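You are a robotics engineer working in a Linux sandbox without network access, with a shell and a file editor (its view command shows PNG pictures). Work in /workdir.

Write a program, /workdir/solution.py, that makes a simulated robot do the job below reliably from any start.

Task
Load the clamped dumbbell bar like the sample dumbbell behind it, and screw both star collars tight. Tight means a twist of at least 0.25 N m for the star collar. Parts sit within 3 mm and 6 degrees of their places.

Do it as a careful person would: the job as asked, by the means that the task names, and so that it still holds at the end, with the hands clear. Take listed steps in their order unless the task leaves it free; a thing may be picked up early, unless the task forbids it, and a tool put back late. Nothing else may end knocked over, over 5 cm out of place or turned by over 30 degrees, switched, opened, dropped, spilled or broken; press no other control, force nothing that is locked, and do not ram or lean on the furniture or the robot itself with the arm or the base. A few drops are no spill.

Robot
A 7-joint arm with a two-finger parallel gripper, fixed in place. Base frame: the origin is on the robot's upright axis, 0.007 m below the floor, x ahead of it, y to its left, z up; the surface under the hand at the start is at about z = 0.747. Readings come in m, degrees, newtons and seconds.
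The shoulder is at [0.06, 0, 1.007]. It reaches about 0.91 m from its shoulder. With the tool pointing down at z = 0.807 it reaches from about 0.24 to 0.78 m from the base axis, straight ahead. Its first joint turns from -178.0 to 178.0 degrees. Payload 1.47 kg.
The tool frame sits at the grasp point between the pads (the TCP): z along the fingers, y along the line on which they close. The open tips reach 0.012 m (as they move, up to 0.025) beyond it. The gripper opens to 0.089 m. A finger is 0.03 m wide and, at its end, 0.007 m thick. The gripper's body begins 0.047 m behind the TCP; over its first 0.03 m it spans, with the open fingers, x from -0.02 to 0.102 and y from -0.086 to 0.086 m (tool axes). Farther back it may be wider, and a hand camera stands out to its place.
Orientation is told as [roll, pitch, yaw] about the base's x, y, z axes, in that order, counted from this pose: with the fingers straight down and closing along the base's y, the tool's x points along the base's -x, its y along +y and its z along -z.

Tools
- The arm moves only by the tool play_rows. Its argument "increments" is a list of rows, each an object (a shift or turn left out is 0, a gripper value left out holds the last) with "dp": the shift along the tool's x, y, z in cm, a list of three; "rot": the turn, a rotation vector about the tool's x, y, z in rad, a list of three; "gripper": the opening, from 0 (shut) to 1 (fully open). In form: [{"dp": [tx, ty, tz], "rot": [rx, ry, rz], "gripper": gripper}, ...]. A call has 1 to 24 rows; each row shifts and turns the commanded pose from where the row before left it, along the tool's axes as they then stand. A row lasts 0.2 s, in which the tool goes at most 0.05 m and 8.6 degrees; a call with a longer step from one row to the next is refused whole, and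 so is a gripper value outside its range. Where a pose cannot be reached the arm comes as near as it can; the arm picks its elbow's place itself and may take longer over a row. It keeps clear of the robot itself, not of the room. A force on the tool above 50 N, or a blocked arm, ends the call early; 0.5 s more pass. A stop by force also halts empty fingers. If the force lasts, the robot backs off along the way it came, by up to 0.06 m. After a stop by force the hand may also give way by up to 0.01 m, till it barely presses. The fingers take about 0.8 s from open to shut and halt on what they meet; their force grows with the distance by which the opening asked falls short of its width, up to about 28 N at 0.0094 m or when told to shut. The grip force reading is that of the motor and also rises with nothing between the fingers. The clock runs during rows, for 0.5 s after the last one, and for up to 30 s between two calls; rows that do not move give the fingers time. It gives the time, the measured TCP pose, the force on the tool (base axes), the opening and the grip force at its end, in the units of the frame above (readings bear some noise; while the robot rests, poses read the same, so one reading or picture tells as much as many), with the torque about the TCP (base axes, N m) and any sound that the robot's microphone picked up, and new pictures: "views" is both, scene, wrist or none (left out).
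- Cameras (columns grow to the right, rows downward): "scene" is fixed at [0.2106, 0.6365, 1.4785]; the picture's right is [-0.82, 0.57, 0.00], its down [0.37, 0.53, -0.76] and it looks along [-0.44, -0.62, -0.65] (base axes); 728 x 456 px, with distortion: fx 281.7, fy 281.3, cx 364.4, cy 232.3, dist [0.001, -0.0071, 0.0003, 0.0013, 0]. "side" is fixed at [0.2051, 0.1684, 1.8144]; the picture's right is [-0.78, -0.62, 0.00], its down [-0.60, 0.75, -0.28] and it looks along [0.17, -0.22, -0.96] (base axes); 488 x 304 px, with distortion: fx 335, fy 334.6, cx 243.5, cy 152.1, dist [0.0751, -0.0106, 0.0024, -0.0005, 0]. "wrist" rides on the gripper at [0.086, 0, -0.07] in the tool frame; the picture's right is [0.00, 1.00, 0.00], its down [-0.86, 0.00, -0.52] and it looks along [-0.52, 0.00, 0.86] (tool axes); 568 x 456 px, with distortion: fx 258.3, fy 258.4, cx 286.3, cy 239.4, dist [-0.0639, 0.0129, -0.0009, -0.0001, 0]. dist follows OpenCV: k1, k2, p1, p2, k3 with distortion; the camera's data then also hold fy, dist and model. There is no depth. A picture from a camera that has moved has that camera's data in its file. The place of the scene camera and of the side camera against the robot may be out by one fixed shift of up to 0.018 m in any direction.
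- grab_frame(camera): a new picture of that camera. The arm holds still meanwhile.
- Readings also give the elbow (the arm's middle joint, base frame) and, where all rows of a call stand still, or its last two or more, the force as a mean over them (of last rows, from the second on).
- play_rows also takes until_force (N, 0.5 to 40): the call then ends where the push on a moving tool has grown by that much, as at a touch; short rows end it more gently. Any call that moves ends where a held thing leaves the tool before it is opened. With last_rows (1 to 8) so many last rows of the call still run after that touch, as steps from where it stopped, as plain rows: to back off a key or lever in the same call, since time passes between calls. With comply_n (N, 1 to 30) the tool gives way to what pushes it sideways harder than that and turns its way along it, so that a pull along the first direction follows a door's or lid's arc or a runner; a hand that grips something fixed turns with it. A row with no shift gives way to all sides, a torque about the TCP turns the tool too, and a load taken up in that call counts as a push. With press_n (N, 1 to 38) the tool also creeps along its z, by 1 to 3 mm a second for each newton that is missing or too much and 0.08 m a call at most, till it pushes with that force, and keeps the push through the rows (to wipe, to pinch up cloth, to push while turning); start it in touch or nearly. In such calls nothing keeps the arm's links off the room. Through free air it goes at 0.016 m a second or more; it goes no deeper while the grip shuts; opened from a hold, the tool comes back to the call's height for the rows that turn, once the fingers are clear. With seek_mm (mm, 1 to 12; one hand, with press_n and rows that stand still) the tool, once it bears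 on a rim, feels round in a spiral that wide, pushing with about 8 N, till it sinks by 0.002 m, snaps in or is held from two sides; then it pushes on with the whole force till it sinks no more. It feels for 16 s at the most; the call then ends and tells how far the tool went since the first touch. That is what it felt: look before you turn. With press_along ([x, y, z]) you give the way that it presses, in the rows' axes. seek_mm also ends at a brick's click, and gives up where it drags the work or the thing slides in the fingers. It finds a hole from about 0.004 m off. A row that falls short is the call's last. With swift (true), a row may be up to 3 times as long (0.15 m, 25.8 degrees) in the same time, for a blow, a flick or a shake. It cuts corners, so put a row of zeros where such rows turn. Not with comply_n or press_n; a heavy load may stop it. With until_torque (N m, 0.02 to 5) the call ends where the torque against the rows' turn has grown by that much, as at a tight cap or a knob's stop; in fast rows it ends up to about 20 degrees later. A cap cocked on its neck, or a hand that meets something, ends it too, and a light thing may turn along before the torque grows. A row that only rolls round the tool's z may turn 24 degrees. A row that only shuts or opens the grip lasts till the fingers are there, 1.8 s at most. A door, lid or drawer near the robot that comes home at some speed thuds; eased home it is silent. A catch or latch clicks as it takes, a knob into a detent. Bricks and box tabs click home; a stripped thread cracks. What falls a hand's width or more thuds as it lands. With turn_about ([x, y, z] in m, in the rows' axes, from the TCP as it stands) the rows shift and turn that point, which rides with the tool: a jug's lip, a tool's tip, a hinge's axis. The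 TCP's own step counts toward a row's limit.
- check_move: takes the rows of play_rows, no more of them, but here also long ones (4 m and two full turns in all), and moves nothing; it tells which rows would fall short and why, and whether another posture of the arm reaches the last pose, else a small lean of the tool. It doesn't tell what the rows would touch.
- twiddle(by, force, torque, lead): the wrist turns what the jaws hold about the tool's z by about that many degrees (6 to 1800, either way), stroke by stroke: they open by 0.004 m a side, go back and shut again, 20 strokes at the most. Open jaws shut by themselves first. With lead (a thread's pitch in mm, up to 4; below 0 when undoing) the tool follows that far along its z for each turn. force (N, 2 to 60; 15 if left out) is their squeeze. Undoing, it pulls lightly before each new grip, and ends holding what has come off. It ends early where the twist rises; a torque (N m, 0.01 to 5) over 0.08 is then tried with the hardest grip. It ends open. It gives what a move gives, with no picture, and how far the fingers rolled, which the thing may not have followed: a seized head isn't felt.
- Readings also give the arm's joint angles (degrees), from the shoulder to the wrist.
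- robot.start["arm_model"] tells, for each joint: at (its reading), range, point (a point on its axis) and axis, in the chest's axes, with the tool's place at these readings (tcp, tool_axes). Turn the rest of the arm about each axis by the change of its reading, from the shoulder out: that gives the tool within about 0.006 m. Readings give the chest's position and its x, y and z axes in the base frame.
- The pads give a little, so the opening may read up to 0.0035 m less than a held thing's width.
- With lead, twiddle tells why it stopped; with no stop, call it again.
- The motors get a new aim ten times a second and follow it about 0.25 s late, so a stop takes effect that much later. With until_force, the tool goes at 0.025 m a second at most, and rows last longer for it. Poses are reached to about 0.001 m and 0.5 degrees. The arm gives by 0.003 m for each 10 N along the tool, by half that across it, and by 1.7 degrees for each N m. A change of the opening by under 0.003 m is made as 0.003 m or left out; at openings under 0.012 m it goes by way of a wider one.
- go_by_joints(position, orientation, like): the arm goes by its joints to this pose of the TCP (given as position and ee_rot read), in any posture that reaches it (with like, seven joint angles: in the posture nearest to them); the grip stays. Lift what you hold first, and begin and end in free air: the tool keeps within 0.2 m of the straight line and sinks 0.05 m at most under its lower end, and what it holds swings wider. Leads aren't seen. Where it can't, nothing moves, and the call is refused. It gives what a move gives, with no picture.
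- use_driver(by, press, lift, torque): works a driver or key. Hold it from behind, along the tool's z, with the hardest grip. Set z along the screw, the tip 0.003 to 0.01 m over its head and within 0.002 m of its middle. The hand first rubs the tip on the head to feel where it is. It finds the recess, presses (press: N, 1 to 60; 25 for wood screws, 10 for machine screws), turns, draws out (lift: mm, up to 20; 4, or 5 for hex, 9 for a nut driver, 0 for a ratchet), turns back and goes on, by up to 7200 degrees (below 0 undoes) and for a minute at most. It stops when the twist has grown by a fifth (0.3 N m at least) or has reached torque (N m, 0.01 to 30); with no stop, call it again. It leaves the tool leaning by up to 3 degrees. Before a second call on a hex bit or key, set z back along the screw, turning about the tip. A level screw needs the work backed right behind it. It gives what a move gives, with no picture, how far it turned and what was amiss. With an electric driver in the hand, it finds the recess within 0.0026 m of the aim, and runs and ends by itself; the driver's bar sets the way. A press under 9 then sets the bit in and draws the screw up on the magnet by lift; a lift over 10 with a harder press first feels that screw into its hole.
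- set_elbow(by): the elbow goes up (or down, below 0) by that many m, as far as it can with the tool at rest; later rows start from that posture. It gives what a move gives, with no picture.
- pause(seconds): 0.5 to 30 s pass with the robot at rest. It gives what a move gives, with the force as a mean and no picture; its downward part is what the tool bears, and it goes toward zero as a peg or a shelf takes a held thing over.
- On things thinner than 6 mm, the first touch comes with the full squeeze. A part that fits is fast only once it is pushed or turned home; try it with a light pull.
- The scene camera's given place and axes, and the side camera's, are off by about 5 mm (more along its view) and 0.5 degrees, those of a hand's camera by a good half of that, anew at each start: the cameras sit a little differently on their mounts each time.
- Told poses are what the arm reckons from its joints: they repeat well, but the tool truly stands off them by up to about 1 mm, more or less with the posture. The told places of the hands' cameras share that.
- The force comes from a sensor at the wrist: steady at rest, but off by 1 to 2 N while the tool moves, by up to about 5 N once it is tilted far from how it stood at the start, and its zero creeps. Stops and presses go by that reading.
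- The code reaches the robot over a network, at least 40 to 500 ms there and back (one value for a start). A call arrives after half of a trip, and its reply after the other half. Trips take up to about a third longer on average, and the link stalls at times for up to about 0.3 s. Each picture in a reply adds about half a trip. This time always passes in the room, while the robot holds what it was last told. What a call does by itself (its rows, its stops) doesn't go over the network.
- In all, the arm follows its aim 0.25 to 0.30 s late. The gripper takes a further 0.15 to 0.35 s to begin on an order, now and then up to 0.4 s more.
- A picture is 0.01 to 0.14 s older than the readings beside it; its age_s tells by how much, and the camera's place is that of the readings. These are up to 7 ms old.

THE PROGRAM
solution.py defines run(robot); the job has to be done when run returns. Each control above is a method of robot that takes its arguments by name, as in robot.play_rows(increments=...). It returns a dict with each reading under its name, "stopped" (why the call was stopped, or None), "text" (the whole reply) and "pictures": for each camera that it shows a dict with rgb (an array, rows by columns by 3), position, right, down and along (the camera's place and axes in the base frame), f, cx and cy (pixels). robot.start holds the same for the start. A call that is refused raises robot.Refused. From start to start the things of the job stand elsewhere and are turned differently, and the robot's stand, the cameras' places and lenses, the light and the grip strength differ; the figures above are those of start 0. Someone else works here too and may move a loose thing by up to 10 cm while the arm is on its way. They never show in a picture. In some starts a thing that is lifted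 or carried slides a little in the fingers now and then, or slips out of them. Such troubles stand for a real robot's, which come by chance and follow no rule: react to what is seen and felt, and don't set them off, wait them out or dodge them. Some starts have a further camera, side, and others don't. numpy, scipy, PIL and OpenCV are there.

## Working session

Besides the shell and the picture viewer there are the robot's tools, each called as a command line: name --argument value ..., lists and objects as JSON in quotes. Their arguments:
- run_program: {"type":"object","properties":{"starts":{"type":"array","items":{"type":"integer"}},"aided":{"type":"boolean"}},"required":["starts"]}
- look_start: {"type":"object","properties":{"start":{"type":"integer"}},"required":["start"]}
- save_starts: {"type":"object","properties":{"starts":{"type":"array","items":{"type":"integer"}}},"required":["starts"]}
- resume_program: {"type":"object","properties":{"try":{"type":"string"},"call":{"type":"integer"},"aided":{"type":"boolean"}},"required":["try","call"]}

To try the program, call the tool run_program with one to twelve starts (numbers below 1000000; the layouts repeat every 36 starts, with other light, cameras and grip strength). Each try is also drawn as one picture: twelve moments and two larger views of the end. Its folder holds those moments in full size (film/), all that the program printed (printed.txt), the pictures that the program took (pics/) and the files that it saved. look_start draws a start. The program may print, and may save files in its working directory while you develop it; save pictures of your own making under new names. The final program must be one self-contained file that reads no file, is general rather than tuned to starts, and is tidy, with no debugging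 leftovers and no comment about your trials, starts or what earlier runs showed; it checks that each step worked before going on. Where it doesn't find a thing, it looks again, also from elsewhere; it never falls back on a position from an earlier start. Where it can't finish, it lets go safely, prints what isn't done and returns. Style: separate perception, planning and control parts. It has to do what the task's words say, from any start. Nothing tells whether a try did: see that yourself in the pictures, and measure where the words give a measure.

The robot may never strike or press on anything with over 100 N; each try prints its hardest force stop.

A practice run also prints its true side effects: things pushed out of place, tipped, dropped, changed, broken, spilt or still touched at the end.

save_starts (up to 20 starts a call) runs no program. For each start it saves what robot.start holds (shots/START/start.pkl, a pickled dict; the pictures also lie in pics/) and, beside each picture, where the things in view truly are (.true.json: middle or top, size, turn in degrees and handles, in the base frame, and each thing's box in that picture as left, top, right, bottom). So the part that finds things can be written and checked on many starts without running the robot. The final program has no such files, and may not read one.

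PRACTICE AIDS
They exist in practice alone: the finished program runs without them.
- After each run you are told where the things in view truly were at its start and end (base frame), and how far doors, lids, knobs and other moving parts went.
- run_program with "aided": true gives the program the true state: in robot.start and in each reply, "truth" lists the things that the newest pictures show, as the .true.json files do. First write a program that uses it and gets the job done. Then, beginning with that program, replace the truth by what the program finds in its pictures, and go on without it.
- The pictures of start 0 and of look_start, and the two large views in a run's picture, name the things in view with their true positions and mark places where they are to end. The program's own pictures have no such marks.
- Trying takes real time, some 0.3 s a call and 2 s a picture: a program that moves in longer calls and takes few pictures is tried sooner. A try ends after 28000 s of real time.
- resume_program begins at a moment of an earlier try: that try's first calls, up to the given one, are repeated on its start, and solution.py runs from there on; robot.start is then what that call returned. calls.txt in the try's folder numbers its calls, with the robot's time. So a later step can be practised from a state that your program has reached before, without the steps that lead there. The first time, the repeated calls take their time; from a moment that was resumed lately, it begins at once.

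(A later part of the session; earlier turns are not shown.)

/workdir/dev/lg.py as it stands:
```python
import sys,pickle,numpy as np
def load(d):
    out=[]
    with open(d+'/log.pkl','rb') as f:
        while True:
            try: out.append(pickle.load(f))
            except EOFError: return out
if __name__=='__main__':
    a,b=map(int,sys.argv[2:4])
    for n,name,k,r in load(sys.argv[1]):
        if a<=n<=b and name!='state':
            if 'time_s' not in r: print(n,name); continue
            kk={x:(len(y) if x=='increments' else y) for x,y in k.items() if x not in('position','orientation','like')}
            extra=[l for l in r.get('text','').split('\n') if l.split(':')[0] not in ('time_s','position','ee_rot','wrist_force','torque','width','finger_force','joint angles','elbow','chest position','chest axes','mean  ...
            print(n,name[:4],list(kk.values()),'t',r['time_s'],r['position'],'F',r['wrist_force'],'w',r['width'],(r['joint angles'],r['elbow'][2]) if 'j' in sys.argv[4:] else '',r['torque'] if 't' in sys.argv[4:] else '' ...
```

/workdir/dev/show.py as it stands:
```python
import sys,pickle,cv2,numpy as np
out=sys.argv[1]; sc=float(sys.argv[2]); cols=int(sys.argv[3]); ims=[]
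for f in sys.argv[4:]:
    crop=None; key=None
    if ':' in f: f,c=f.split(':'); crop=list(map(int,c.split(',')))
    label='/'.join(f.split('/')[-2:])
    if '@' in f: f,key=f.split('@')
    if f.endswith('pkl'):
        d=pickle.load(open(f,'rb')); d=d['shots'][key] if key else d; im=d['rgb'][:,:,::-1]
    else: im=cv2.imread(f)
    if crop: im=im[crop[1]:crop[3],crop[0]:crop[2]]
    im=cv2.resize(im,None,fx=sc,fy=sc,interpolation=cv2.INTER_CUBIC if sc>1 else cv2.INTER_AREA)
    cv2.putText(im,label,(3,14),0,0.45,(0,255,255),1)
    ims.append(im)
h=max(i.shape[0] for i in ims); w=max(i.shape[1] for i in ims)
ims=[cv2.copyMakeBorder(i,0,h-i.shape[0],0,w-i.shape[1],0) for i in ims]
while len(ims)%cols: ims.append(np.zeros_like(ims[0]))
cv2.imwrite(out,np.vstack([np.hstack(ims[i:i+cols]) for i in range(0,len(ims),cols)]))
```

run_program --starts '[72,73,74,75,76,77,78,79,80,81,82,84]' --aided true

```text
start 72: the program ran to its end; ended at 1275 s after 582 calls; force stops 0; side effects: none; picture: runs/019_start72/film.png
truly, at the start (base frame, m): red weight plate middle [0.409, 0.135, 0.802], turned -42.0 degrees; red weight plate middle [0.496, 0.234, 0.802], turned -42.0 degrees; blue weight plate middle [0.35, 0.07, 0.792], turned -42.0 degrees; blue weight plate middle [0.467, 0.201, 0.792], turned -42.0 degrees; yellow weight plate middle [0.379, 0.103, 0.784], turned -42.0 degrees; red weight plate middle [0.33, -0.144, 0.802], turned -18.0 degrees; red weight plate middle [0.289, -0.27, 0.802], turned -18.0 degrees; blue weight plate middle [0.344, -0.102, 0.792], turned -18.0 degrees; blue weight plate middle [0.303, -0.228, 0.792], turned -18.0 degrees; yellow weight plate middle [0.276, -0.311, 0.784], turned -18.0 degrees;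 star collar middle [0.438, 0.168, 0.783], turned -131.0 degrees; star collar middle [0.317, -0.186, 0.783], turned -107.0 degrees; slotted plate holder middle [0.423, 0.152, 0.76], turned -132.0 degrees
truly, at the end (base frame, m): red weight plate middle [0.51, -0.169, 0.841], turned 168.0 degrees; red weight plate middle [0.507, -0.18, 0.841], turned 168.0 degrees; blue weight plate middle [0.505, -0.189, 0.841], turned 168.0 degrees; blue weight plate middle [0.504, -0.198, 0.841], turned 168.0 degrees; yellow weight plate middle [0.502, -0.206, 0.841], turned 168.0 degrees; red weight plate middle [0.54, -0.021, 0.841], turned -12.0 degrees; red weight plate middle [0.542, -0.01, 0.841], turned 168.0 degrees; blue weight plate middle [0.544, 0.0, 0.841], turned -12.0 degrees; blue weight plate middle [0.546, 0.009, 0.841], turned 168.0 degrees; yellow weight plate middle [0.548, 0.017, 0.841], turned 168.0 degrees; star collar middle [0.499, -0.219, 0.842], turned -12.0 degrees; star collar middle [0.55, 0.03, 0.842], turned 168.0 degrees; slotted plate holder middle [0.423, 0.152, 0.76], turned -132.0 degrees; sample dumbbell middle [0.69, -0.197, 0.794], turned -96.0 degrees; sample sign middle [0.862, -0.151, 0.828], turned -101.0 degrees; slotted plate holder middle [0.31, -0.207, 0.76], turned -108.0 degrees
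Both ends are loaded like the sample and both collars are tight.

start 73: the program ran to its end; ended at 449 s after 226 calls; force stops 0; side effects: none; picture: runs/019_start73/film.png
truly, at the start (base frame, m): red weight plate middle [0.438, 0.145, 0.8], turned -18.0 degrees; red weight plate middle [0.478, 0.271, 0.8], turned -18.0 degrees; blue weight plate middle [0.411, 0.061, 0.789], turned -18.0 degrees; blue weight plate middle [0.464, 0.229, 0.789], turned -18.0 degrees; yellow weight plate middle [0.424, 0.103, 0.781], turned -18.0 degrees; red weight plate middle [0.335, -0.092, 0.8], turned 20.0 degrees; red weight plate middle [0.381, -0.216, 0.8], turned 20.0 degrees; blue weight plate middle [0.32, -0.051, 0.789], turned 20.0 degrees; blue weight plate middle [0.365, -0.175, 0.789], turned 20.0 degrees; yellow weight plate middle [0.396, -0.257, 0.781], turned 20.0 degrees; star collar middle [0.451, 0.187, 0.78], turned -107.0 degrees; star collar middle [0.35, -0.133, 0.78], turned -68.0 degrees; slotted plate holder middle [0.444, 0.166, 0.757], turned -108.0 degrees
truly, at the end (base frame, m): red weight plate middle [0.522, -0.065, 0.838], turned 172.0 degrees; red weight plate middle [0.521, -0.076, 0.838], turned 172.0 degrees; blue weight plate middle [0.518, -0.095, 0.838], turned 172.0 degrees; blue weight plate middle [0.519, -0.086, 0.838], turned 172.0 degrees; yellow weight plate middle [0.506, -0.176, 0.748], turned -112.0 degrees; red weight plate middle [0.335, -0.092, 0.8], turned 20.0 degrees; red weight plate middle [0.381, -0.216, 0.8], turned 20.0 degrees; blue weight plate middle [0.32, -0.051, 0.789], turned 20.0 degrees; blue weight plate middle [0.365, -0.175, 0.789], turned 20.0 degrees; yellow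 weight plate middle [0.396, -0.257, 0.781], turned 20.0 degrees; star collar middle [0.451, 0.187, 0.78], turned -108.0 degrees; star collar middle [0.35, -0.133, 0.78], turned -68.0 degrees; sample dumbbell middle [0.623, -0.12, 0.791], turned -107.0 degrees; slotted plate holder middle [0.358, -0.154, 0.757], turned -70.0 degrees; slotted plate holder middle [0.444, 0.166, 0.757], turned -108.0 degrees; sample sign middle [0.864, -0.148, 0.825], turned -100.0 degrees
Trouble in pushing a yellow plate home: the stack ends -8 mm off its place.
Trouble in pushing a yellow plate home: the stack ends -8 mm off its place.
Trouble in pushing a yellow plate home: the stack ends -8 mm off its place.
Trouble in pushing a yellow plate home: the stack ends -8 mm off its place.
Not done: the job stopped at pushing a yellow plate home.

start 74: the program ran to its end; ended at 1848 s after 939 calls; force stops 1, the hardest at 50 N; side effects: none; picture: runs/019_start74/film.png
truly, at the start (base frame, m): red weight plate middle [0.269, 0.375, 0.8], turned 27.0 degrees; red weight plate middle [0.209, 0.493, 0.8], turned 27.0 degrees; blue weight plate middle [0.309, 0.297, 0.789], turned 27.0 degrees; blue weight plate middle [0.229, 0.454, 0.789], turned 27.0 degrees; yellow weight plate middle [0.289, 0.336, 0.781], turned 27.0 degrees; red weight plate middle [0.401, 0.205, 0.8], turned 52.0 degrees; red weight plate middle [0.506, 0.124, 0.8], turned 52.0 degrees; blue weight plate middle [0.366, 0.231, 0.789], turned 52.0 degrees; blue weight plate middle [0.471, 0.151, 0.789], turned 52.0 degrees; yellow weight plate middle [0.541, 0.097, 0.781], turned 52.0 degrees; star collar middle [0.249, 0.414, 0.781], turned -62.0 degrees; star collar middle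 [0.436, 0.178, 0.781], turned -36.0 degrees; slotted plate holder middle [0.454, 0.164, 0.757], turned -37.0 degrees
truly, at the end (base frame, m): red weight plate middle [0.504, 0.353, 0.839], turned -139.0 degrees; red weight plate middle [0.511, 0.345, 0.839], turned -139.0 degrees; blue weight plate middle [0.524, 0.33, 0.839], turned -140.0 degrees; blue weight plate middle [0.518, 0.337, 0.839], turned -139.0 degrees; yellow weight plate middle [0.529, 0.324, 0.839], turned -139.0 degrees; red weight plate middle [0.406, 0.468, 0.839], turned 41.0 degrees; red weight plate middle [0.399, 0.476, 0.839], turned -139.0 degrees; blue weight plate middle [0.386, 0.491, 0.839], turned 41.0 degrees; blue weight plate middle [0.393, 0.484, 0.839], turned -139.0 degrees; yellow weight plate middle [0.381, 0.497, 0.839], turned -140.0 degrees; star collar middle [0.538, 0.314, 0.84], turned 41.0 degrees; star collar middle [0.373, 0.507, 0.84], turned -139.0 degrees; slotted plate holder middle [0.454, 0.164, 0.757], turned -37.0 degrees; sample dumbbell middle [0.497, 0.569, 0.792], turned -37.0 degrees; slotted plate holder middle [0.259, 0.395, 0.757], turned -63.0 degrees; sample sign middle [0.696, 0.621, 0.826], turned -36.0 degrees
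Trouble in putting on a collar: the thread has not caught.
Both ends are loaded like the sample and both collars are tight.

start 75: the program ran to its end; ended at 79 s after 56 calls; force stops 0; side effects: none; picture: runs/019_start75/film.png
truly, at the start (base frame, m): red weight plate middle [0.184, 0.585, 0.804], turned 37.0 degrees; red weight plate middle [0.104, 0.69, 0.804], turned 37.0 degrees; blue weight plate middle [0.238, 0.516, 0.793], turned 37.0 degrees; blue weight plate middle [0.131, 0.655, 0.793], turned 37.0 degrees; yellow weight plate middle [0.211, 0.551, 0.785], turned 37.0 degrees; red weight plate middle [0.402, 0.417, 0.804], turned 65.0 degrees; red weight plate middle [0.522, 0.361, 0.804], turned 65.0 degrees; blue weight plate middle [0.362, 0.436, 0.793], turned 65.0 degrees; blue weight plate middle [0.482, 0.379, 0.793], turned 65.0 degrees; yellow weight plate middle [0.561, 0.342, 0.785], turned 65.0 degrees; star collar middle [0.158, 0.62, 0.785], turned -52.0 degrees; star collar middle [0.442, 0.398, 0.785], turned -24.0 degrees; slotted plate holder middle [0.171, 0.603, 0.761], turned -53.0 degrees
truly, at the end (base frame, m): red weight plate middle [0.184, 0.585, 0.804], turned 37.0 degrees; red weight plate middle [0.104, 0.69, 0.804], turned 37.0 degrees; blue weight plate middle [0.238, 0.516, 0.793], turned 37.0 degrees; blue weight plate middle [0.131, 0.655, 0.793], turned 37.0 degrees; yellow weight plate middle [0.211, 0.551, 0.785], turned 37.0 degrees; red weight plate middle [0.402, 0.417, 0.804], turned 65.0 degrees; red weight plate middle [0.522, 0.361, 0.804], turned 65.0 degrees; blue weight plate middle [0.362, 0.436, 0.793], turned 65.0 degrees; blue weight plate middle [0.482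, 0.379, 0.793], turned 65.0 degrees; yellow weight plate middle [0.561, 0.342, 0.785], turned 65.0 degrees; star collar middle [0.158, 0.62, 0.785], turned -52.0 degrees; star collar middle [0.442, 0.398, 0.785], turned -24.0 degrees
Trouble in finding the things: it found no way there; nothing moved.
Trouble in finding the things: it found no way there; nothing moved.
Trouble in finding the things: it found no way there; nothing moved.
Trouble in finding the things: it found no way there; nothing moved.
Not done: the job stopped at finding the things.

start 76: the program ran to its end; ended at 498 s after 207 calls; force stops 0; side effects: none; picture: runs/019_start76/film.png
truly, at the start (base frame, m): red weight plate middle [0.088, 0.518, 0.792], turned 53.0 degrees; red weight plate middle [-0.017, 0.598, 0.792], turned 53.0 degrees; blue weight plate middle [0.158, 0.464, 0.781], turned 53.0 degrees; blue weight plate middle [0.018, 0.571, 0.781], turned 53.0 degrees; yellow weight plate middle [0.123, 0.491, 0.773], turned 53.0 degrees; red weight plate middle [0.275, 0.382, 0.792], turned 78.0 degrees; red weight plate middle [0.404, 0.355, 0.792], turned 78.0 degrees; blue weight plate middle [0.232, 0.391, 0.781], turned 78.0 degrees; blue weight plate middle [0.361, 0.364, 0.781], turned 78.0 degrees; yellow weight plate middle [0.447, 0.346, 0.773], turned 78.0 degrees; star collar middle [0.053, 0.544, 0.772], turned -37.0 degrees; star collar middle [0.318, 0.373, 0.772], turned -10.0 degrees; slotted plate holder middle [0.34, 0.369, 0.749], turned -12.0 degrees
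truly, at the end (base frame, m): red weight plate middle [0.088, 0.518, 0.792], turned 53.0 degrees; red weight plate middle [-0.017, 0.598, 0.792], turned 53.0 degrees; blue weight plate middle [0.158, 0.464, 0.781], turned 53.0 degrees; blue weight plate middle [0.018, 0.571, 0.781], turned 53.0 degrees; yellow weight plate middle [0.123, 0.491, 0.773], turned 53.0 degrees; red weight plate middle [0.226, 0.589, 0.83], turned 52.0 degrees; red weight plate middle [0.235, 0.582, 0.83], turned -127.0 degrees; blue weight plate middle [0.211, 0.6, 0.83], turned 53.0 degrees; blue weight plate middle [0.218, 0.595, 0.83], turned -127.0 degrees; yellow weight plate middle [0.143, 0.655, 0.74], turned 150.0 degrees; star collar middle [0.053, 0.544, 0.772], turned -37.0 degrees; star collar middle [0.318, 0.373, 0.772], turned -9.0 degrees; slotted plate holder middle [0.071, 0.531, 0.749], turned -37.0 degrees; sample dumbbell middle [0.366, 0.685, 0.783], turned -22.0 degrees; slotted plate holder middle [0.34, 0.369, 0.749], turned -12.0 degrees; sample sign middle [0.521, 0.788, 0.817], turned -38.0 degrees
Trouble in pushing a yellow plate home: the stack ends -8 mm off its place.
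Trouble in pushing a yellow plate home: the stack ends -8 mm off its place.
Trouble in pushing a yellow plate home: the stack ends -8 mm off its place.
Trouble in pushing a yellow plate home: the stack ends -8 mm off its place.
Not done: the job stopped at pushing a yellow plate home.

start 77: the program ran to its end; ended at 229 s after 119 calls; force stops 0; side effects: none; picture: runs/019_start77/film.png
truly, at the start (base frame, m): red weight plate middle [0.371, 0.367, 0.797], turned 39.0 degrees; red weight plate middle [0.288, 0.47, 0.797], turned 39.0 degrees; blue weight plate middle [0.426, 0.298, 0.786], turned 39.0 degrees; blue weight plate middle [0.316, 0.435, 0.786], turned 39.0 degrees; yellow weight plate middle [0.398, 0.332, 0.778], turned 39.0 degrees; red weight plate middle [0.492, 0.185, 0.797], turned 23.0 degrees; red weight plate middle [0.544, 0.064, 0.797], turned 23.0 degrees; blue weight plate middle [0.475, 0.226, 0.786], turned 23.0 degrees; blue weight plate middle [0.527, 0.104, 0.786], turned 23.0 degrees; yellow weight plate middle [0.561, 0.023, 0.778], turned 23.0 degrees; star collar middle [0.343, 0.401, 0.777], turned -51.0 degrees; star collar middle [0.509, 0.145, 0.777], turned -65.0 degrees; slotted plate holder middle [0.518, 0.124, 0.754], turned -67.0 degrees; slotted plate holder middle [0.357, 0.384, 0.754], turned -51.0 degrees; sample dumbbell middle [0.643, 0.504, 0.788], turned -34.0 degrees
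truly, at the end (base frame, m): red weight plate middle [0.371, 0.367, 0.797], turned 39.0 degrees; red weight plate middle [0.288, 0.47, 0.797], turned 39.0 degrees; blue weight plate middle [0.426, 0.298, 0.786], turned 39.0 degrees; blue weight plate middle [0.316, 0.435, 0.786], turned 39.0 degrees; yellow weight plate middle [0.398, 0.332, 0.778], turned 39.0 degrees; red weight plate middle [0.491, 0.185, 0.797], turned 23.0 degrees; red weight plate middle [0.479, 0.454, 0.835], turned 34.0 degrees; blue weight plate middle [0.475, 0.226, 0.786], turned 23.0 degrees; blue weight plate middle [0.527, 0.104, 0.786], turned 23.0 degrees; yellow weight plate middle [0.561, 0.023, 0.778], turned 23.0 degrees; star collar middle [0.343, 0.401, 0.777], turned -51.0 degrees; star collar middle [0.509, 0.145, 0.777], turned -61.0 degrees; sample dumbbell middle [0.643, 0.504, 0.788], turned -34.0 degrees; slotted plate holder middle [0.357, 0.384, 0.754], turned -51.0 degrees; slotted plate holder middle [0.518, 0.124, 0.754], turned -67.0 degrees; sample sign middle [0.833, 0.546, 0.822], turned -58.0 degrees
  !! call 39 t 69.7 stopped in row 6: the held thing left the tool; the commanded pose is now the measured one {}
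Trouble in putting on a red plate: the part has slipped out of the fingers.
Trouble in pushing a red plate home: the hand met something on its way down.
Trouble in pushing a red plate home: the hand met something on its way down.
Trouble in pushing a red plate home: the hand met something on its way down.
Trouble in pushing a red plate home: the hand met something on its way down.
Not done: the job stopped at pushing a red plate home.

start 78: the program ran to its end; ended at 792 s after 381 calls; force stops 0; side effects: none; picture: runs/019_start78/film.png
truly, at the start (base frame, m): red weight plate middle [0.441, 0.577, 0.787], turned 17.0 degrees; red weight plate middle [0.402, 0.703, 0.787], turned 17.0 degrees; blue weight plate middle [0.466, 0.493, 0.776], turned 17.0 degrees; blue weight plate middle [0.415, 0.661, 0.776], turned 17.0 degrees; yellow weight plate middle [0.453, 0.535, 0.768], turned 17.0 degrees; red weight plate middle [0.497, 0.231, 0.787], turned 58.0 degrees; red weight plate middle [0.609, 0.161, 0.787], turned 58.0 degrees; blue weight plate middle [0.459, 0.254, 0.776], turned 58.0 degrees; blue weight plate middle [0.571, 0.185, 0.776], turned 58.0 degrees; yellow weight plate middle [0.646, 0.138, 0.768], turned 58.0 degrees; star collar middle [0.428, 0.619, 0.767], turned -72.0 degrees; star collar middle [0.534, 0.208, 0.767], turned -30.0 degrees; slotted plate holder middle [0.553, 0.196, 0.744], turned -32.0 degrees
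truly, at the end (base frame, m): red weight plate middle [0.643, 0.34, 0.825], turned 35.0 degrees; red weight plate middle [0.65, 0.332, 0.825], turned 35.0 degrees; blue weight plate middle [0.655, 0.323, 0.825], turned -146.0 degrees; blue weight plate middle [0.41, 0.643, 0.776], turned -163.0 degrees; yellow weight plate middle [0.665, 0.309, 0.825], turned -145.0 degrees; red weight plate middle [0.552, 0.474, 0.825], turned -146.0 degrees; red weight plate middle [0.558, 0.465, 0.825], turned -146.0 degrees; blue weight plate middle [0.661, 0.316, 0.825], turned -146.0 degrees; blue weight plate middle [0.546, 0.482, 0.825], turned -146.0 degrees; yellow weight plate middle [0.646, 0.138, 0.768], turned 58.0 degrees; star collar middle [0.683, 0.284, 0.826], turned -146.0 degrees; star collar middle [0.534, 0.208, 0.767], turned 148.0 degrees; slotted plate holder middle [0.425, 0.579, 0.744], turned -73.0 degrees; sample dumbbell middle [0.741, 0.419, 0.778], turned -84.0 degrees
  !! call 153 t 314.5 stopped in row 6: the held thing left the tool; the commanded pose is now the measured one {}
Trouble in putting on a blue plate: the part has slipped out of the fingers.
Trouble in putting on a blue plate: no blue part is left in the holders.
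Trouble in putting on a blue plate: no blue part is left in the holders.
Trouble in putting on a blue plate: no blue part is left in the holders.
Trouble in putting on a blue plate: no blue part is left in the holders.
Not done: the job stopped at putting on a blue plate.

start 79: the program ran to its end; ended at 113 s after 68 calls; force stops 0; side effects: none; picture: runs/019_start79/film.png
truly, at the start (base frame, m): red weight plate middle [0.163, 0.506, 0.801], turned 49.0 degrees; red weight plate middle [0.063, 0.592, 0.801], turned 49.0 degrees; blue weight plate middle [0.229, 0.449, 0.79], turned 49.0 degrees; blue weight plate middle [0.096, 0.564, 0.79], turned 49.0 degrees; yellow weight plate middle [0.196, 0.478, 0.782], turned 49.0 degrees; red weight plate middle [0.368, 0.306, 0.801], turned 42.0 degrees; red weight plate middle [0.456, 0.208, 0.801], turned 42.0 degrees; blue weight plate middle [0.339, 0.339, 0.79], turned 42.0 degrees; blue weight plate middle [0.427, 0.241, 0.79], turned 42.0 degrees; yellow weight plate middle [0.485, 0.175, 0.782], turned 42.0 degrees; star collar middle [0.129, 0.535, 0.781], turned -40.0 degrees; star collar middle [0.398, 0.274, 0.781], turned -47.0 degrees; slotted plate holder middle [0.146, 0.521, 0.758], turned -41.0 degrees
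truly, at the end (base frame, m): red weight plate middle [0.163, 0.506, 0.801], turned 49.0 degrees; red weight plate middle [0.063, 0.592, 0.801], turned 49.0 degrees; blue weight plate middle [0.229, 0.449, 0.79], turned 49.0 degrees; blue weight plate middle [0.096, 0.564, 0.79], turned 49.0 degrees; yellow weight plate middle [0.196, 0.478, 0.782], turned 49.0 degrees; red weight plate middle [0.368, 0.306, 0.801], turned 42.0 degrees; red weight plate middle [0.456, 0.208, 0.801], turned 42.0 degrees; blue weight plate middle [0.339, 0.339, 0.79], turned 42.0 degrees; blue weight plate middle [0.427, 0.241, 0.79], turned 42.0 degrees; yellow weight plate middle [0.485, 0.175, 0.782], turned 42.0 degrees; star collar middle [0.129, 0.535, 0.781], turned -40.0 degrees; star collar middle [0.398, 0.274, 0.781], turned -47.0 degrees
Trouble in finding the things: it found no way there; nothing moved.
Trouble in finding the things: it found no way there; nothing moved.
Trouble in finding the things: it found no way there; nothing moved.
Trouble in finding the things: it found no way there; nothing moved.
Not done: the job stopped at finding the things.

start 80: the program ran to its end; ended at 336 s after 151 calls; force stops 0; side effects: none; picture: runs/019_start80/film.png
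truly, at the start (base frame, m): red weight plate middle [0.271, 0.298, 0.788], turned 7.0 degrees; red weight plate middle [0.254, 0.428, 0.788], turned 7.0 degrees; blue weight plate middle [0.282, 0.21, 0.777], turned 7.0 degrees; blue weight plate middle [0.259, 0.385, 0.777], turned 7.0 degrees; yellow weight plate middle [0.276, 0.254, 0.769], turned 7.0 degrees; red weight plate middle [0.403, 0.025, 0.788], turned 8.0 degrees; red weight plate middle [0.421, -0.106, 0.788], turned 8.0 degrees; blue weight plate middle [0.397, 0.069, 0.777], turned 8.0 degrees; blue weight plate middle [0.415, -0.062, 0.777], turned 8.0 degrees; yellow weight plate middle [0.426, -0.15, 0.769], turned 8.0 degrees; star collar middle [0.265, 0.341, 0.768], turned -82.0 degrees; star collar middle [0.409, -0.019, 0.768], turned -81.0 degrees; slotted plate holder middle [0.268, 0.319, 0.745], turned -83.0 degrees
truly, at the end (base frame, m): red weight plate middle [0.271, 0.298, 0.788], turned 7.0 degrees; red weight plate middle [0.254, 0.428, 0.788], turned 7.0 degrees; blue weight plate middle [0.282, 0.21, 0.777], turned 7.0 degrees; blue weight plate middle [0.259, 0.385, 0.777], turned 7.0 degrees; yellow weight plate middle [0.276, 0.254, 0.769], turned 7.0 degrees; red weight plate middle [0.47, 0.341, 0.78], turned 14.0 degrees; red weight plate middle [0.424, -0.105, 0.789], turned 7.0 degrees; blue weight plate middle [0.397, 0.069, 0.778], turned 8.0 degrees; blue weight plate middle [0.415, -0.062, 0.778], turned 8.0 degrees; yellow weight plate middle [0.426, -0.15, 0.77], turned 8.0 degrees; star collar middle [0.265, 0.341, 0.768], turned -82.0 degrees; star collar middle [0.409, -0.019, 0.768], turned 135.0 degrees; slotted plate holder middle [0.412, -0.041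, 0.745], turned -82.0 degrees; sample dumbbell middle [0.625, 0.077, 0.78], turned -103.0 degrees
  !! call 45 t 85.7 stopped in row 22: the held thing left the tool; the commanded pose is now the measured one {}
Trouble in putting on a red plate: the part has slipped out of the fingers.
Trouble in putting on a red plate: the hand met something on its way down.
Trouble in putting on a red plate: the hand met something on its way down.
Trouble in putting on a red plate: the hand met something on its way down.
Not done: the job stopped at putting on a red plate.

start 81: the program ran to its end; ended at 1230 s after 541 calls; force stops 0; side effects: none; picture: runs/019_start81/film.png
truly, at the start (base frame, m): red weight plate middle [0.122, 0.476, 0.794], turned 44.0 degrees; red weight plate middle [0.029, 0.57, 0.794], turned 44.0 degrees; blue weight plate middle [0.183, 0.413, 0.783], turned 44.0 degrees; blue weight plate middle [0.06, 0.539, 0.783], turned 44.0 degrees; yellow weight plate middle [0.152, 0.444, 0.775], turned 44.0 degrees; red weight plate middle [0.381, 0.339, 0.794], turned 41.0 degrees; red weight plate middle [0.469, 0.24, 0.794], turned 41.0 degrees; blue weight plate middle [0.352, 0.372, 0.783], turned 41.0 degrees; blue weight plate middle [0.439, 0.273, 0.783], turned 41.0 degrees; yellow weight plate middle [0.498, 0.207, 0.775], turned 41.0 degrees; star collar middle [0.091, 0.507, 0.774], turned -45.0 degrees; star collar middle [0.41, 0.306, 0.774], turned -47.0 degrees; slotted plate holder middle [0.106, 0.492, 0.751], turned -46.0 degrees; slotted plate holder middle [0.425, 0.289, 0.751], turned -49.0 degrees
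truly, at the end (base frame, m): red weight plate middle [0.419, 0.472, 0.832], turned -127.0 degrees; red weight plate middle [0.427, 0.465, 0.832], turned -127.0 degrees; blue weight plate middle [0.435, 0.459, 0.832], turned -127.0 degrees; blue weight plate middle [0.442, 0.454, 0.832], turned -127.0 degrees; yellow weight plate middle [0.449, 0.449, 0.832], turned -127.0 degrees; red weight plate middle [0.298, 0.563, 0.832], turned 53.0 degrees; red weight plate middle [0.289, 0.569, 0.832], turned 53.0 degrees; blue weight plate middle [0.281, 0.575, 0.832], turned 53.0 degrees; blue weight plate middle [0.274, 0.581, 0.832], turned 53.0 degrees; yellow weight plate middle [0.267, 0.586, 0.832], turned 53.0 degrees; star collar middle [0.459, 0.441, 0.833], turned 53.0 degrees; star collar middle [0.257, 0.594, 0.833], turned -127.0 degrees; slotted plate holder middle [0.106, 0.491, 0.751], turned -46.0 degrees; sample dumbbell middle [0.524, 0.619, 0.785], turned -39.0 degrees; sample sign middle [0.475, 0.84, 0.819], turned -44.0 degrees; slotted plate holder middle [0.425, 0.289, 0.751], turned -49.0 degrees
Both ends are loaded like the sample and both collars are tight.

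start 82: the program ran to its end; ended at 1331 s after 587 calls; force stops 0; side effects: none; picture: runs/019_start82/film.png
truly, at the start (base frame, m): red weight plate middle [0.29, 0.572, 0.797], turned 60.0 degrees; red weight plate middle [0.175, 0.638, 0.797], turned 60.0 degrees; blue weight plate middle [0.366, 0.529, 0.786], turned 60.0 degrees; blue weight plate middle [0.213, 0.616, 0.786], turned 60.0 degrees; yellow weight plate middle [0.328, 0.551, 0.778], turned 60.0 degrees; red weight plate middle [0.517, 0.312, 0.797], turned 14.0 degrees; red weight plate middle [0.55, 0.184, 0.797], turned 14.0 degrees; blue weight plate middle [0.506, 0.355, 0.786], turned 14.0 degrees; blue weight plate middle [0.539, 0.227, 0.786], turned 14.0 degrees; yellow weight plate middle [0.561, 0.142, 0.778], turned 14.0 degrees; star collar middle [0.251, 0.594, 0.777], turned -29.0 degrees; star collar middle [0.528, 0.27, 0.777], turned -74.0 degrees; slotted plate holder middle [0.534, 0.248, 0.754], turned -76.0 degrees; slotted plate holder middle [0.27, 0.583, 0.754], turned -30.0 degrees
truly, at the end (base frame, m): red weight plate middle [0.516, 0.443, 0.835], turned 40.0 degrees; red weight plate middle [0.524, 0.435, 0.835], turned 40.0 degrees; blue weight plate middle [0.53, 0.427, 0.835], turned 40.0 degrees; blue weight plate middle [0.536, 0.42, 0.835], turned 40.0 degrees; yellow weight plate middle [0.541, 0.414, 0.835], turned 40.0 degrees; red weight plate middle [0.42, 0.559, 0.835], turned 40.0 degrees; red weight plate middle [0.413, 0.568, 0.835], turned 40.0 degrees; blue weight plate middle [0.407, 0.576, 0.835], turned 40.0 degrees; blue weight plate middle [0.401, 0.582, 0.835], turned 40.0 degrees; yellow weight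 plate middle [0.395, 0.589, 0.835], turned 40.0 degrees; star collar middle [0.55, 0.404, 0.836], turned 40.0 degrees; star collar middle [0.387, 0.599, 0.836], turned 40.0 degrees; slotted plate holder middle [0.527, 0.242, 0.754], turned -75.0 degrees; sample dumbbell middle [0.504, 0.691, 0.788], turned -26.0 degrees; sample sign middle [0.728, 0.734, 0.822], turned -52.0 degrees; slotted plate holder middle [0.27, 0.583, 0.754], turned -30.0 degrees
Trouble in putting on a collar: the thread has not caught.
Both ends are loaded like the sample and both collars are tight.

start 84: the program ran to its end; ended at 1329 s after 527 calls; force stops 0; side effects: none; picture: runs/019_start84/film.png
truly, at the start (base frame, m): red weight plate middle [0.191, 0.502, 0.801], turned 47.0 degrees; red weight plate middle [0.095, 0.593, 0.801], turned 47.0 degrees; blue weight plate middle [0.254, 0.442, 0.79], turned 47.0 degrees; blue weight plate middle [0.127, 0.562, 0.79], turned 47.0 degrees; yellow weight plate middle [0.223, 0.472, 0.782], turned 47.0 degrees; red weight plate middle [0.47, 0.333, 0.801], turned 45.0 degrees; red weight plate middle [0.563, 0.239, 0.801], turned 45.0 degrees; blue weight plate middle [0.44, 0.365, 0.79], turned 45.0 degrees; blue weight plate middle [0.532, 0.271, 0.79], turned 45.0 degrees; yellow weight plate middle [0.594, 0.208, 0.782], turned 45.0 degrees; star collar middle [0.159, 0.532, 0.781], turned -43.0 degrees; star collar middle [0.501, 0.302, 0.781], turned -44.0 degrees; slotted plate holder middle [0.517, 0.286, 0.758], turned -45.0 degrees
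truly, at the end (base frame, m): red weight plate middle [0.439, 0.436, 0.839], turned -128.0 degrees; red weight plate middle [0.448, 0.429, 0.839], turned -128.0 degrees; blue weight plate middle [0.455, 0.422, 0.839], turned 52.0 degrees; blue weight plate middle [0.463, 0.417, 0.839], turned -128.0 degrees; yellow weight plate middle [0.469, 0.412, 0.839], turned -128.0 degrees; red weight plate middle [0.321, 0.529, 0.839], turned 52.0 degrees; red weight plate middle [0.312, 0.536, 0.839], turned 52.0 degrees; blue weight plate middle [0.304, 0.542, 0.839], turned 52.0 degrees; blue weight plate middle [0.297, 0.548, 0.839], turned 52.0 degrees; yellow weight plate middle [0.291, 0.554, 0.839], turned -128.0 degrees; star collar middle [0.479, 0.404, 0.841], turned 52.0 degrees; star collar middle [0.28, 0.562, 0.841], turned -128.0 degrees; slotted plate holder middle [0.175, 0.517, 0.758], turned -43.0 degrees; sample dumbbell middle [0.525, 0.535, 0.793], turned -63.0 degrees; slotted plate holder middle [0.517, 0.286, 0.758], turned -45.0 degrees; sample sign middle [0.677, 0.659, 0.826], turned -45.0 degrees
Both ends are loaded like the sample and both collars are tight.
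```

```bash
cd /workdir
python dev/lg.py runs/019_start77 34 42 | cut -c1-330; sed -n 8,40p runs/019_start77/dbg.txt; echo;  python dev/lg.py runs/019_start78 151 155 | cut -c1-330; echo; python dev/lg.py runs/019_start80 41 48 | cut -c1-330; sed -n 8,20p runs/019_start80/dbg.txt
```

```text
34 play [6] t 60.1 [0.4923, 0.1851, 0.9256] F [0.0, -0.2, -0.3] w 0.0203   
35 grab_frame
36 play [4] t 62.1 [0.4923, 0.1851, 0.9256] F [0.2, 0.0, -0.2] w 0.0203   
37 play [17, 6] t 66.2 [0.4921, 0.1856, 0.8426] F [0.0, 0.0, 0.0] w 0.0203   
38 play [2] t 67.8 [0.492, 0.1855, 0.8424] F [0.2, -0.2, 0.0] w 0.0109   
39 play [6] t 69.7 [0.4923, 0.1852, 0.8733] F [0.1, 0.0, -0.2] w 0.0   ['stopped in row 6: the held thing left the tool; the commanded pose is now the measured one']
40 play [1] t 71.3 [0.4923, 0.1853, 0.8734] F [0.0, -0.2, -0.4] w 0.0061   
41 play [5] t 73.1 [0.4927, 0.185, 0.9259] F [0.1, -0.3, -0.4] w 0.0061   
42 play [13] t 77.4 [0.6152, 0.4617, 0.9928] F [-0.7, -0.3, -0.1] w 0.0888   
survey [0.99 0.91 0.94 0.94]
== t=54 call 33 putting on a red plate (1,)
  confirm 0.94 [-0.2  0.1  0. ] -0.0
  !! call 39 t 69.7 stopped in row 6: the held thing left the tool; the commanded pose is now the measured one {}
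Trouble in putting on a red plate: the part has slipped out of the fingers.
== t=73 call 41 putting on a red plate (1,)
  again Sample 0.97 [ 0.1 -0.4  0. ] 0.0
  again Holder 0.98 [0.1 0.4 0. ] 0.1
  again Holder 0.92 [-0.1  0.2  0. ] 0.1
  confirm 0.89 [ 0.1 -0.1  0. ] -0.0
  took w=10.9 weight 4.6
  held [1.2 0.  0.3]
  reached 139.5 of 88.0 [ 0.4  0.6 -3.9]
  reached 122.2 of 88.0 [-1.1 -0.1 -1.9]
== t=131 call 71 pushing a red plate home (1,)
Trouble in pushing a red plate home: the hand met something on its way down.
== t=144 call 77 pushing a red plate home (1,)
  again Sample 0.97 [ 0.  -0.1  0. ] 0.0
  again Holder 0.96 [-0.3 -0.3  0. ] -0.1
  again Holder 0.92 [-0.  -0.2  0. ] -0.0
Trouble in pushing a red plate home: the hand met something on its way down.
== t=172 call 91 pushing a red plate home (1,)
  again Sample 0.98 [-0.2 -0.   0. ] -0.0
  again Holder 0.95 [ 0.2 -0.1  0. ] 0.0
  again Holder 0.93 [0.2 0.1 0. ] -0.1
Trouble in pushing a red plate home: the hand met something on its way down.
== t=200 call 105 pushing a red plate home (1,)
  again Sample 0.97 [0.2 0.1 0. ] 0.0
  again Holder 0.97 [ 0.1 -0.1  0. ] 0.0
  again Holder 0.91 [-0.1  0.1  0. ] 0.1
Trouble in pushing a red plate home: the hand met something on its way down.
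Not done: the job stopped at pushing a red plate home.

151 play [21, 6] t 310.9 [0.4024, 0.6578, 0.8158] F [0.0, 0.1, 0.3] w 0.0187   
152 play [2] t 312.7 [0.4027, 0.6576, 0.8158] F [0.1, 0.3, 0.4] w 0.0094   
153 play [6] t 314.5 [0.3938, 0.655, 0.8441] F [0.2, 0.1, 0.4] w 0.0   ['stopped in row 6: the held thing left the tool; the commanded pose is now the measured one']
154 play [1] t 315.8 [0.3937, 0.6549, 0.844] F [0.3, 0.2, 0.3] w 0.0059   
155 play [6] t 317.7 [0.3714, 0.6484, 0.9154] F [0.0, 0.2, 0.4] w 0.0059   

41 play [8] t 74.3 [0.4029, 0.0247, 0.986] F [0.0, -0.2, -4.8] w 0.0108   
42 play [14] t 77.9 [0.468, 0.3415, 0.9851] F [0.1, -0.2, -4.9] w 0.0108   
43 go_b [] t 79.5 [0.4699, 0.3414, 0.9853] F [-0.2, -0.4, -4.9] w 0.0108   
44 play [3] t 80.8 [0.47, 0.3414, 0.9852] F [-0.1, -0.2, -4.9] w 0.0108   
45 play [23, 6] t 85.7 [0.4693, 0.3411, 0.8805] F [-0.1, 0.1, 0.2] w 0.0   ['stopped in row 22: the held thing left the tool; the commanded pose is now the measured one']
46 play [1] t 87.0 [0.4694, 0.3412, 0.8804] F [-0.1, 0.1, 0.1] w 0.0059   
47 play [5] t 88.8 [0.469, 0.3409, 0.9182] F [0.2, -0.2, 0.4] w 0.0059   
48 play [12] t 92.9 [0.6068, 0.0803, 0.99] F [0.2, 0.0, 0.1] w 0.0887   
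== t=56 call 34 putting on a red plate (1,)
  confirm 0.96 [-0.1  0.2  0. ] 0.1
  took w=10.8 weight 4.5
  !! call 45 t 85.7 stopped in row 22: the held thing left the tool; the commanded pose is now the measured one {}
Trouble in putting on a red plate: the part has slipped out of the fingers.
== t=89 call 47 putting on a red plate (1,)
  again Sample 0.98 [-0.4 -0.   0. ] 0.2
  again Holder 0.96 [-0.2  0.2  0. ] 0.0
  again Holder 0.95 [ 0.  -0.2  0. ] -0.1
  confirm 0.94 [0.4 0.3 0. ] -0.0
  took w=10.8 weight 4.7
Trouble in putting on a red plate: the hand met something on its way down.
== t=168 call 81 putting on a red plate (1,)
```

```bash
cd /workdir && for s in 72 73 74 76 77 78 81 82 84; do echo "-- $s $(grep survey runs/019_start$s/dbg.txt)"; grep -E "reached|held|short" runs/019_start$s/dbg.txt | sed -E 's/ +/ /g; s/held \[ ?([-0-9.]+).*/| h\1/; s/reached //; s/ of /\//; s/short ([-0-9.]+).*/s\1/' | tr -d '\n' | cut -c1-1000; echo; done
```

```text
-- 72 survey [0.92 0.89 0.93 0.91]
 | h0.1 86.7/88.0 [ 0. -0.1 -4.5] s-0.5 | h1.6 98.4/99.0 [ 0.7 2.6 -4.4] s-0.5 | h-0.3 110.1/110.0 [ 0.1 -0.5 -2.9] s-0.7 | h1.4 120.4/119.0 [2.7 2.9 2.6] s-0.4 | h1.2 127.6/128.0 [ 0.8 1.4 -0.9] s-0.5 134.9/130.0 [-2.3 1.8 -0.6] | h1.3 86.5/88.0 [-0.9 2.6 -4. ] s0.4 | h1.5 99.5/99.0 [-2.3 2.3 1.5] s0.3 | h0.2 109.7/110.0 [-0.1 -0.2 -3.2] s0.5 | h-0.2 118.5/119.0 [-0.2 0.5 -2.7] s0.5 | h-0.1 127.3/128.0 [ 0.2 -0.2 -1.6] s0.4 136.9/130.0 [ 1.9 2.2 -2.9] s17.5 s0.5 s16.6 s-0.5

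-- 73 survey [0.98 0.92 0.97 0.93]
 | h-0.4 87.4/88.0 [-0.4 -1.1 -3.3] s0.3 | h0.9 98.8/99.0 [-0. -0.5 -5.3] s0.2 | h2.4 144.2/110.0 [-0.7 -0.4 -2.8] 144.0/110.0 [-0.7 -0.4 -3.1] 139.9/110.0 [-2.4 -0.4 -1.2] 144.0/110.0 [-0.8 -0.4 -2.6] 110.1/110.0 [-0.1 -0.3 -3. ] s0.1 | h-0.6 119.0/119.0 [ 0.1 -0.6 -2.9] s0.4 | h1.8 140.1/128.0 [ 0.3 -0.5 -0.6] 127.7/128.0 [ 0.1 -0.4 -0.2] s-7.6 s-7.5 s-7.8 s-7.8

-- 74 survey [0.98 0.92 0.95 0.93]
 | h-0.2 87.1/88.0 [-0.2 0.3 -4.8] s-0.2 | h-0.2 98.7/99.0 [-0.5 -0.1 -2.9] s-0.3 | h-0.4 110.3/110.0 [-0.2 0.1 -2.7] s-0.1 | h-1. 118.7/119.0 [-0.2 0.3 -2.7] s-0.3 | h-0.3 128.2/128.0 [-0.5 -0.3 0. ] s-0.4 140.3/130.0 [ 0.1 -1.6 -0.4] 136.7/130.0 [ 1.1 -1.8 0.5] 139.0/130.0 [-0.5 -2.7 -1. ] 139.5/130.0 [ 0.1 -1.8 -0.6] 144.1/130.0 [-0.1 -1.5 0.6] 135.7/130.0 [ 2.1 -1. 1.6] | h0.2 87.0/88.0 [-0.3 -0.1 -4.7] s0.4 | h-0.7 98.3/99.0 [-0.1 0.1 -4.9] s0.3 | h-0.7 110.1/110.0 [-0.3 -0.2 -2.8] s0.3 | h0.4 118.4/119.0 [-0.3 -0.1 -2.5] s0.3 | h0.1 127.1/128.0 [-0.4 0.7 -1.3] s0.4 136.4/130.0 [-3.6 3.8 -4.4] s17.9 s0.3 s16.9 s-0.4

-- 76 survey [0.96 0.95 0.94 0.96]
 | h-0. 87.3/88.0 [-0.1 -0.5 -4.3] s0.2 | h0. 98.1/99.0 [ 0.2 0.2 -4.5] s0.2 | h1.3 111.6/110.0 [2.1 0.4 3.8] s0.2 | h0.6 118.9/119.0 [ 0.3 0.1 -1.8] s0.3 | h2.1 138.6/128.0 [ 0.2 -0.2 0.4] s-7.8 s-7.9 s-7.6 s-7.8

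-- 77 survey [0.99 0.91 0.94 0.94]
 !! call 39 t 69.7 stopped in row 6: the held thing left the tool; the commanded pose is now the measured one {} | h1.2 139.5/88.0 [ 0.4 0.6 -3.9] 122.2/88.0 [-1.1 -0.1 -1.9]

-- 78 survey [0.98 0.94 0.95 0.95]
 | h-0. 86.9/88.0 [-0.2 0.3 -4.7] s-0.1 | h3.1 143.8/99.0 [-1.6 0.1 -3.7] 143.8/99.0 [-1. -0.2 -4.8] 104.9/99.0 [ 1.6 -0.6 0.6] s-0.1 | h0.8 110.6/110.0 [-1.7 2.4 2.1] s-0.0 !! call 153 t 314.5 stopped in row 6: the held thing left the tool; the commanded pose is now the measured one {} | h1.3 139.2/119.0 [-0.2 -1.1 -1.8] 144.2/119.0 [-1.4 -0.1 -2.5] 117.8/119.0 [-0.4 1.6 -1.6] s0.0 | h0.4 127.9/128.0 [-0.5 -0.2 -1.1] s-0.1 135.9/130.0 [ 1.3 -0.9 -2.5] | h-0.4 87.1/88.0 [-0.2 -0.1 -4.9] s0.4 | h-0.2 99.1/99.0 [-0.5 -0.2 -4.7] s0.1 | h-0.9 109.5/110.0 [-0.3 -0.9 -3. ] s0.0

-- 81 survey [0.98 0.96 0.96 0.97]
 | h0. 87.4/88.0 [ 0.2 -0.1 -5.2] s0.1 | h0.8 98.3/99.0 [ 0.1 0.3 -4.8] s-0.1 | h-0.2 109.8/110.0 [ 0.4 0. -3.1] s-0.1 | h0.3 118.6/119.0 [-0. -0.3 -3.1] s-0.2 | h1. 127.5/128.0 [-0. -0.6 -0.9] s0.1 136.3/130.0 [ 0.3 0.9 -1.3] | h0.9 87.5/88.0 [-0.5 0.5 -4.1] s0.1 | h-0.5 98.9/99.0 [-0.3 -0.9 -5.4] s0.1 | h0.4 109.6/110.0 [-0.4 -0.2 -3.2] s0.2 | h-0.7 118.4/119.0 [-0.6 -0.8 -3.9] s0.2 | h0.2 127.3/128.0 [-0.3 -0.6 -1.8] s0.4 136.2/130.0 [-0.6 -0.7 -3.1] s17.4 s0.1 s17.3 s-0.1

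-- 82 survey [0.95 0.92 0.94 0.96]
 | h-0.5 86.1/88.0 [ 0.1 0.1 -4.7] s-0.2 | h0.4 99.1/99.0 [-0.2 0.4 -4.7] s-0.2 | h-0.8 110.7/110.0 [-0.4 -0.5 -2.9] s-0.3 | h0.1 117.8/119.0 [-0.2 -0.1 -2.8] s-0.2 | h-0.3 128.2/128.0 [-0.3 -0.2 -1. ] s-0.3 135.6/130.0 [ 2.3 1.8 -0.6] | h-0.5 87.2/88.0 [ 0.1 0.2 -4.6] s0.3 | h1.8 99.0/99.0 [ 0.6 3.1 -4. ] s0.2 | h-0.6 110.8/110.0 [ 0.4 -1.4 -0.8] s0.5 | h0.8 119.4/119.0 [ 0.2 0.4 -2.6] s0.3 | h1.4 127.9/128.0 [ 0.9 1.9 -2.5] s0.2 135.6/130.0 [-3.2 1.3 -3.5] 136.4/130.0 [-1.7 3.4 -2. ] s17.4 s0.4 s17.3 s0.0

-- 84 survey [0.98 0.93 0.95 0.95]
 | h0.5 87.8/88.0 [ 0.1 -0.1 -5.3] s0.0 | h0.7 98.4/99.0 [ 0.9 1.5 -3. ] s-0.2 | h-0.4 109.6/110.0 [-0.1 0.3 -2.6] s-0.3 | h-0.5 118.8/119.0 [ 0.1 0.8 -2.7] s-0.1 | h0.4 127.4/128.0 [-0. 0.5 -1.4] s-0.2 135.7/130.0 [ 0.5 0.7 -2.8] | h0.4 87.3/88.0 [-1.2 -0.2 -3.2] s0.1 | h0.2 98.4/99.0 [-0.6 0.1 -5. ] s-0.1 | h-0.1 109.8/110.0 [-0.7 0.4 -2.4] s0.1 | h-0.4 119.4/119.0 [-0.7 0.3 -2.7] s0.2 | h0.5 127.6/128.0 [-0.8 0.9 -1.4] s0.2 135.6/130.0 [-1.3 0.1 -2.4] s17.4 s0.1 s17.2 s-0.1
```

```bash
cd /workdir && grep -n "==" runs/019_start73/dbg.txt | sed -n 9,12p; python dev/lg.py runs/019_start73 160 178 | cut -c1-150; ls runs/019_start73/*.pkl | tail -14 | xargs -n1 basename | tr '\n' ' '
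```

```text
39:== t=273 call 139 pushing a blue plate home (-1,)
41:== t=287 call 145 putting on a yellow plate (-1,)
47:== t=326 call 164 pushing a yellow plate home (-1,)
50:== t=344 call 172 pushing a yellow plate home (-1,)
160 play [2] t 320.0 [0.5111, -0.1408, 0.8801] F [0.4, 0.0, -0.4] w 0.0   
161 play [2] t 321.1 [0.5101, -0.1402, 0.8811] F [0.4, 0.2, -0.2] w 0.0   
162 play [7, 10] t 323.1 [0.5128, -0.1202, 0.8813] F [0.4, 0.0, -0.2] w 0.0   
163 play [1] t 324.3 [0.5128, -0.1203, 0.8813] F [0.4, 0.1, -0.4] w 0.014   
164 play [5] t 325.9 [0.5128, -0.1202, 0.9282] F [0.6, -0.1, -0.4] w 0.014   
165 play [16] t 330.2 [0.5108, -0.1473, 0.928] F [0.4, 0.1, -0.2] w 0.0328   
166 play [16, 6] t 334.0 [0.5105, -0.1471, 0.8531] F [0.3, -0.1, -0.3] w 0.0328   
167 play [1] t 334.8 [0.5104, -0.147, 0.8532] F [0.3, -0.1, -0.2] w 0.0328   
168 play [13, 10] t 338.0 [0.5155, -0.114, 0.8531] F [-0.2, -7.0, -0.8] w 0.0328   
169 play [2] t 339.0 [0.515, -0.1158, 0.8532] F [0.2, 0.0, -0.4] w 0.0328   
170 play [6] t 340.8 [0.5156, -0.1164, 0.9297] F [0.4, 0.0, -0.4] w 0.0328   
171 play [1] t 342.0 [0.5156, -0.1164, 0.9296] F [0.4, 0.0, -0.4] w 0.0389   
172 play [4] t 343.6 [0.5156, -0.1164, 0.9296] F [0.5, -0.1, -0.4] w 0.0389   
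173 play [17] t 348.2 [0.6065, -0.1161, 1.0008] F [0.5, -0.7, -0.1] w 0.0884   
174 grab_frame
175 play [14] t 351.9 [0.4268, 0.17, 1.0022] F [0.3, -0.7, -0.1] w 0.0884   
176 go_b [] t 353.1 [0.4267, 0.1707, 1.0009] F [0.6, -0.7, -0.2] w 0.0884   
177 play [3] t 354.3 [0.4267, 0.1708, 1.0012] F [0.5, -0.8, -0.1] w 0.0884   
178 grab_frame
v101.pkl v125.pkl v135.pkl v147.pkl v157.pkl v174.pkl v178.pkl v182.pkl v192.pkl v196.pkl v200.pkl v210.pkl v214.pkl v218.pkl 
```

```bash
cd /workdir && python dev/lg.py runs/019_start73 149 160 | cut -c1-250; python dev/lg.py runs/019_start77 64 72 | cut -c1-150; python dev/show.py tmp/a.png 1 3 runs/019_start73/v157.pkl runs/019_start73/v174.pkl runs/019_start73/v182.pkl $(ls runs/019_start80/v*.pkl | tail -3)
```

```text
149 play [22, 6] t 298.4 [0.4237, 0.1036, 0.8233] F [0.7, -0.2, -0.4] w 0.018   
150 play [2] t 299.8 [0.4237, 0.1037, 0.8236] F [0.6, -0.2, -0.2] w 0.0079   
151 play [6] t 301.6 [0.4241, 0.1037, 0.8535] F [0.4, 0.1, -1.3] w 0.0079   
152 play [8] t 303.8 [0.4245, 0.1035, 0.9744] F [0.3, 0.1, -1.6] w 0.0079   
153 play [24] t 309.2 [0.5111, -0.1423, 0.9744] F [0.4, 0.1, -1.4] w 0.0079   
154 play [2] t 310.2 [0.511, -0.1421, 0.9744] F [0.4, 0.1, -1.6] w 0.0079   
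155 play [19, 6] t 314.7 [0.5111, -0.1422, 0.881] F [0.2, -0.1, -1.3] w 0.0079   
156 play [3] t 315.9 [0.5114, -0.142, 0.8808] F [0.2, 0.0, -1.4] w 0.0079   
157 grab_frame
158 play [2] t 317.1 [0.5112, -0.1409, 0.8815] F [0.4, 0.2, -1.3] w 0.0079   
159 play [7, 10] t 319.0 [0.5127, -0.1323, 0.8829] F [0.5, 0.2, -0.6] w 0.0   ["stopped in row 7: the force on the tool changed by as much as was asked; the commanded pose now lies on the row's line, as far along as the tool got"]
160 play [2] t 320.0 [0.5111, -0.1408, 0.8801] F [0.4, 0.0, -0.4] w 0.0   
64 grab_frame
65 play [2] t 120.8 [0.4658, 0.4733, 0.882] F [-0.1, 0.0, -5.3] w 0.0109   
66 play [21, 10] t 122.8 [0.4702, 0.4664, 0.8852] F [-0.7, 0.0, -3.9] w 0.0109   ["stopped in row 7: the force on the tool changed by as much as was a
67 play [2] t 124.0 [0.4654, 0.474, 0.8812] F [0.0, -0.3, -5.0] w 0.0109   
68 play [2] t 125.2 [0.4647, 0.4732, 0.8817] F [-0.3, -0.1, -5.1] w 0.0109   
69 play [21, 10] t 128.1 [0.4792, 0.4523, 0.8859] F [0.7, -0.8, -1.9] w 0.0109   ["stopped in row 11: the force on the tool changed by as much as was 
70 play [1] t 129.5 [0.4787, 0.4534, 0.8861] F [-0.4, -0.1, -0.3] w 0.0168   
71 play [5] t 131.2 [0.4783, 0.4531, 0.926] F [-0.1, 0.0, -0.1] w 0.0168   
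72 play [16] t 135.8 [0.4822, 0.4484, 0.926] F [-0.2, 0.0, -0.2] w 0.0328   
```

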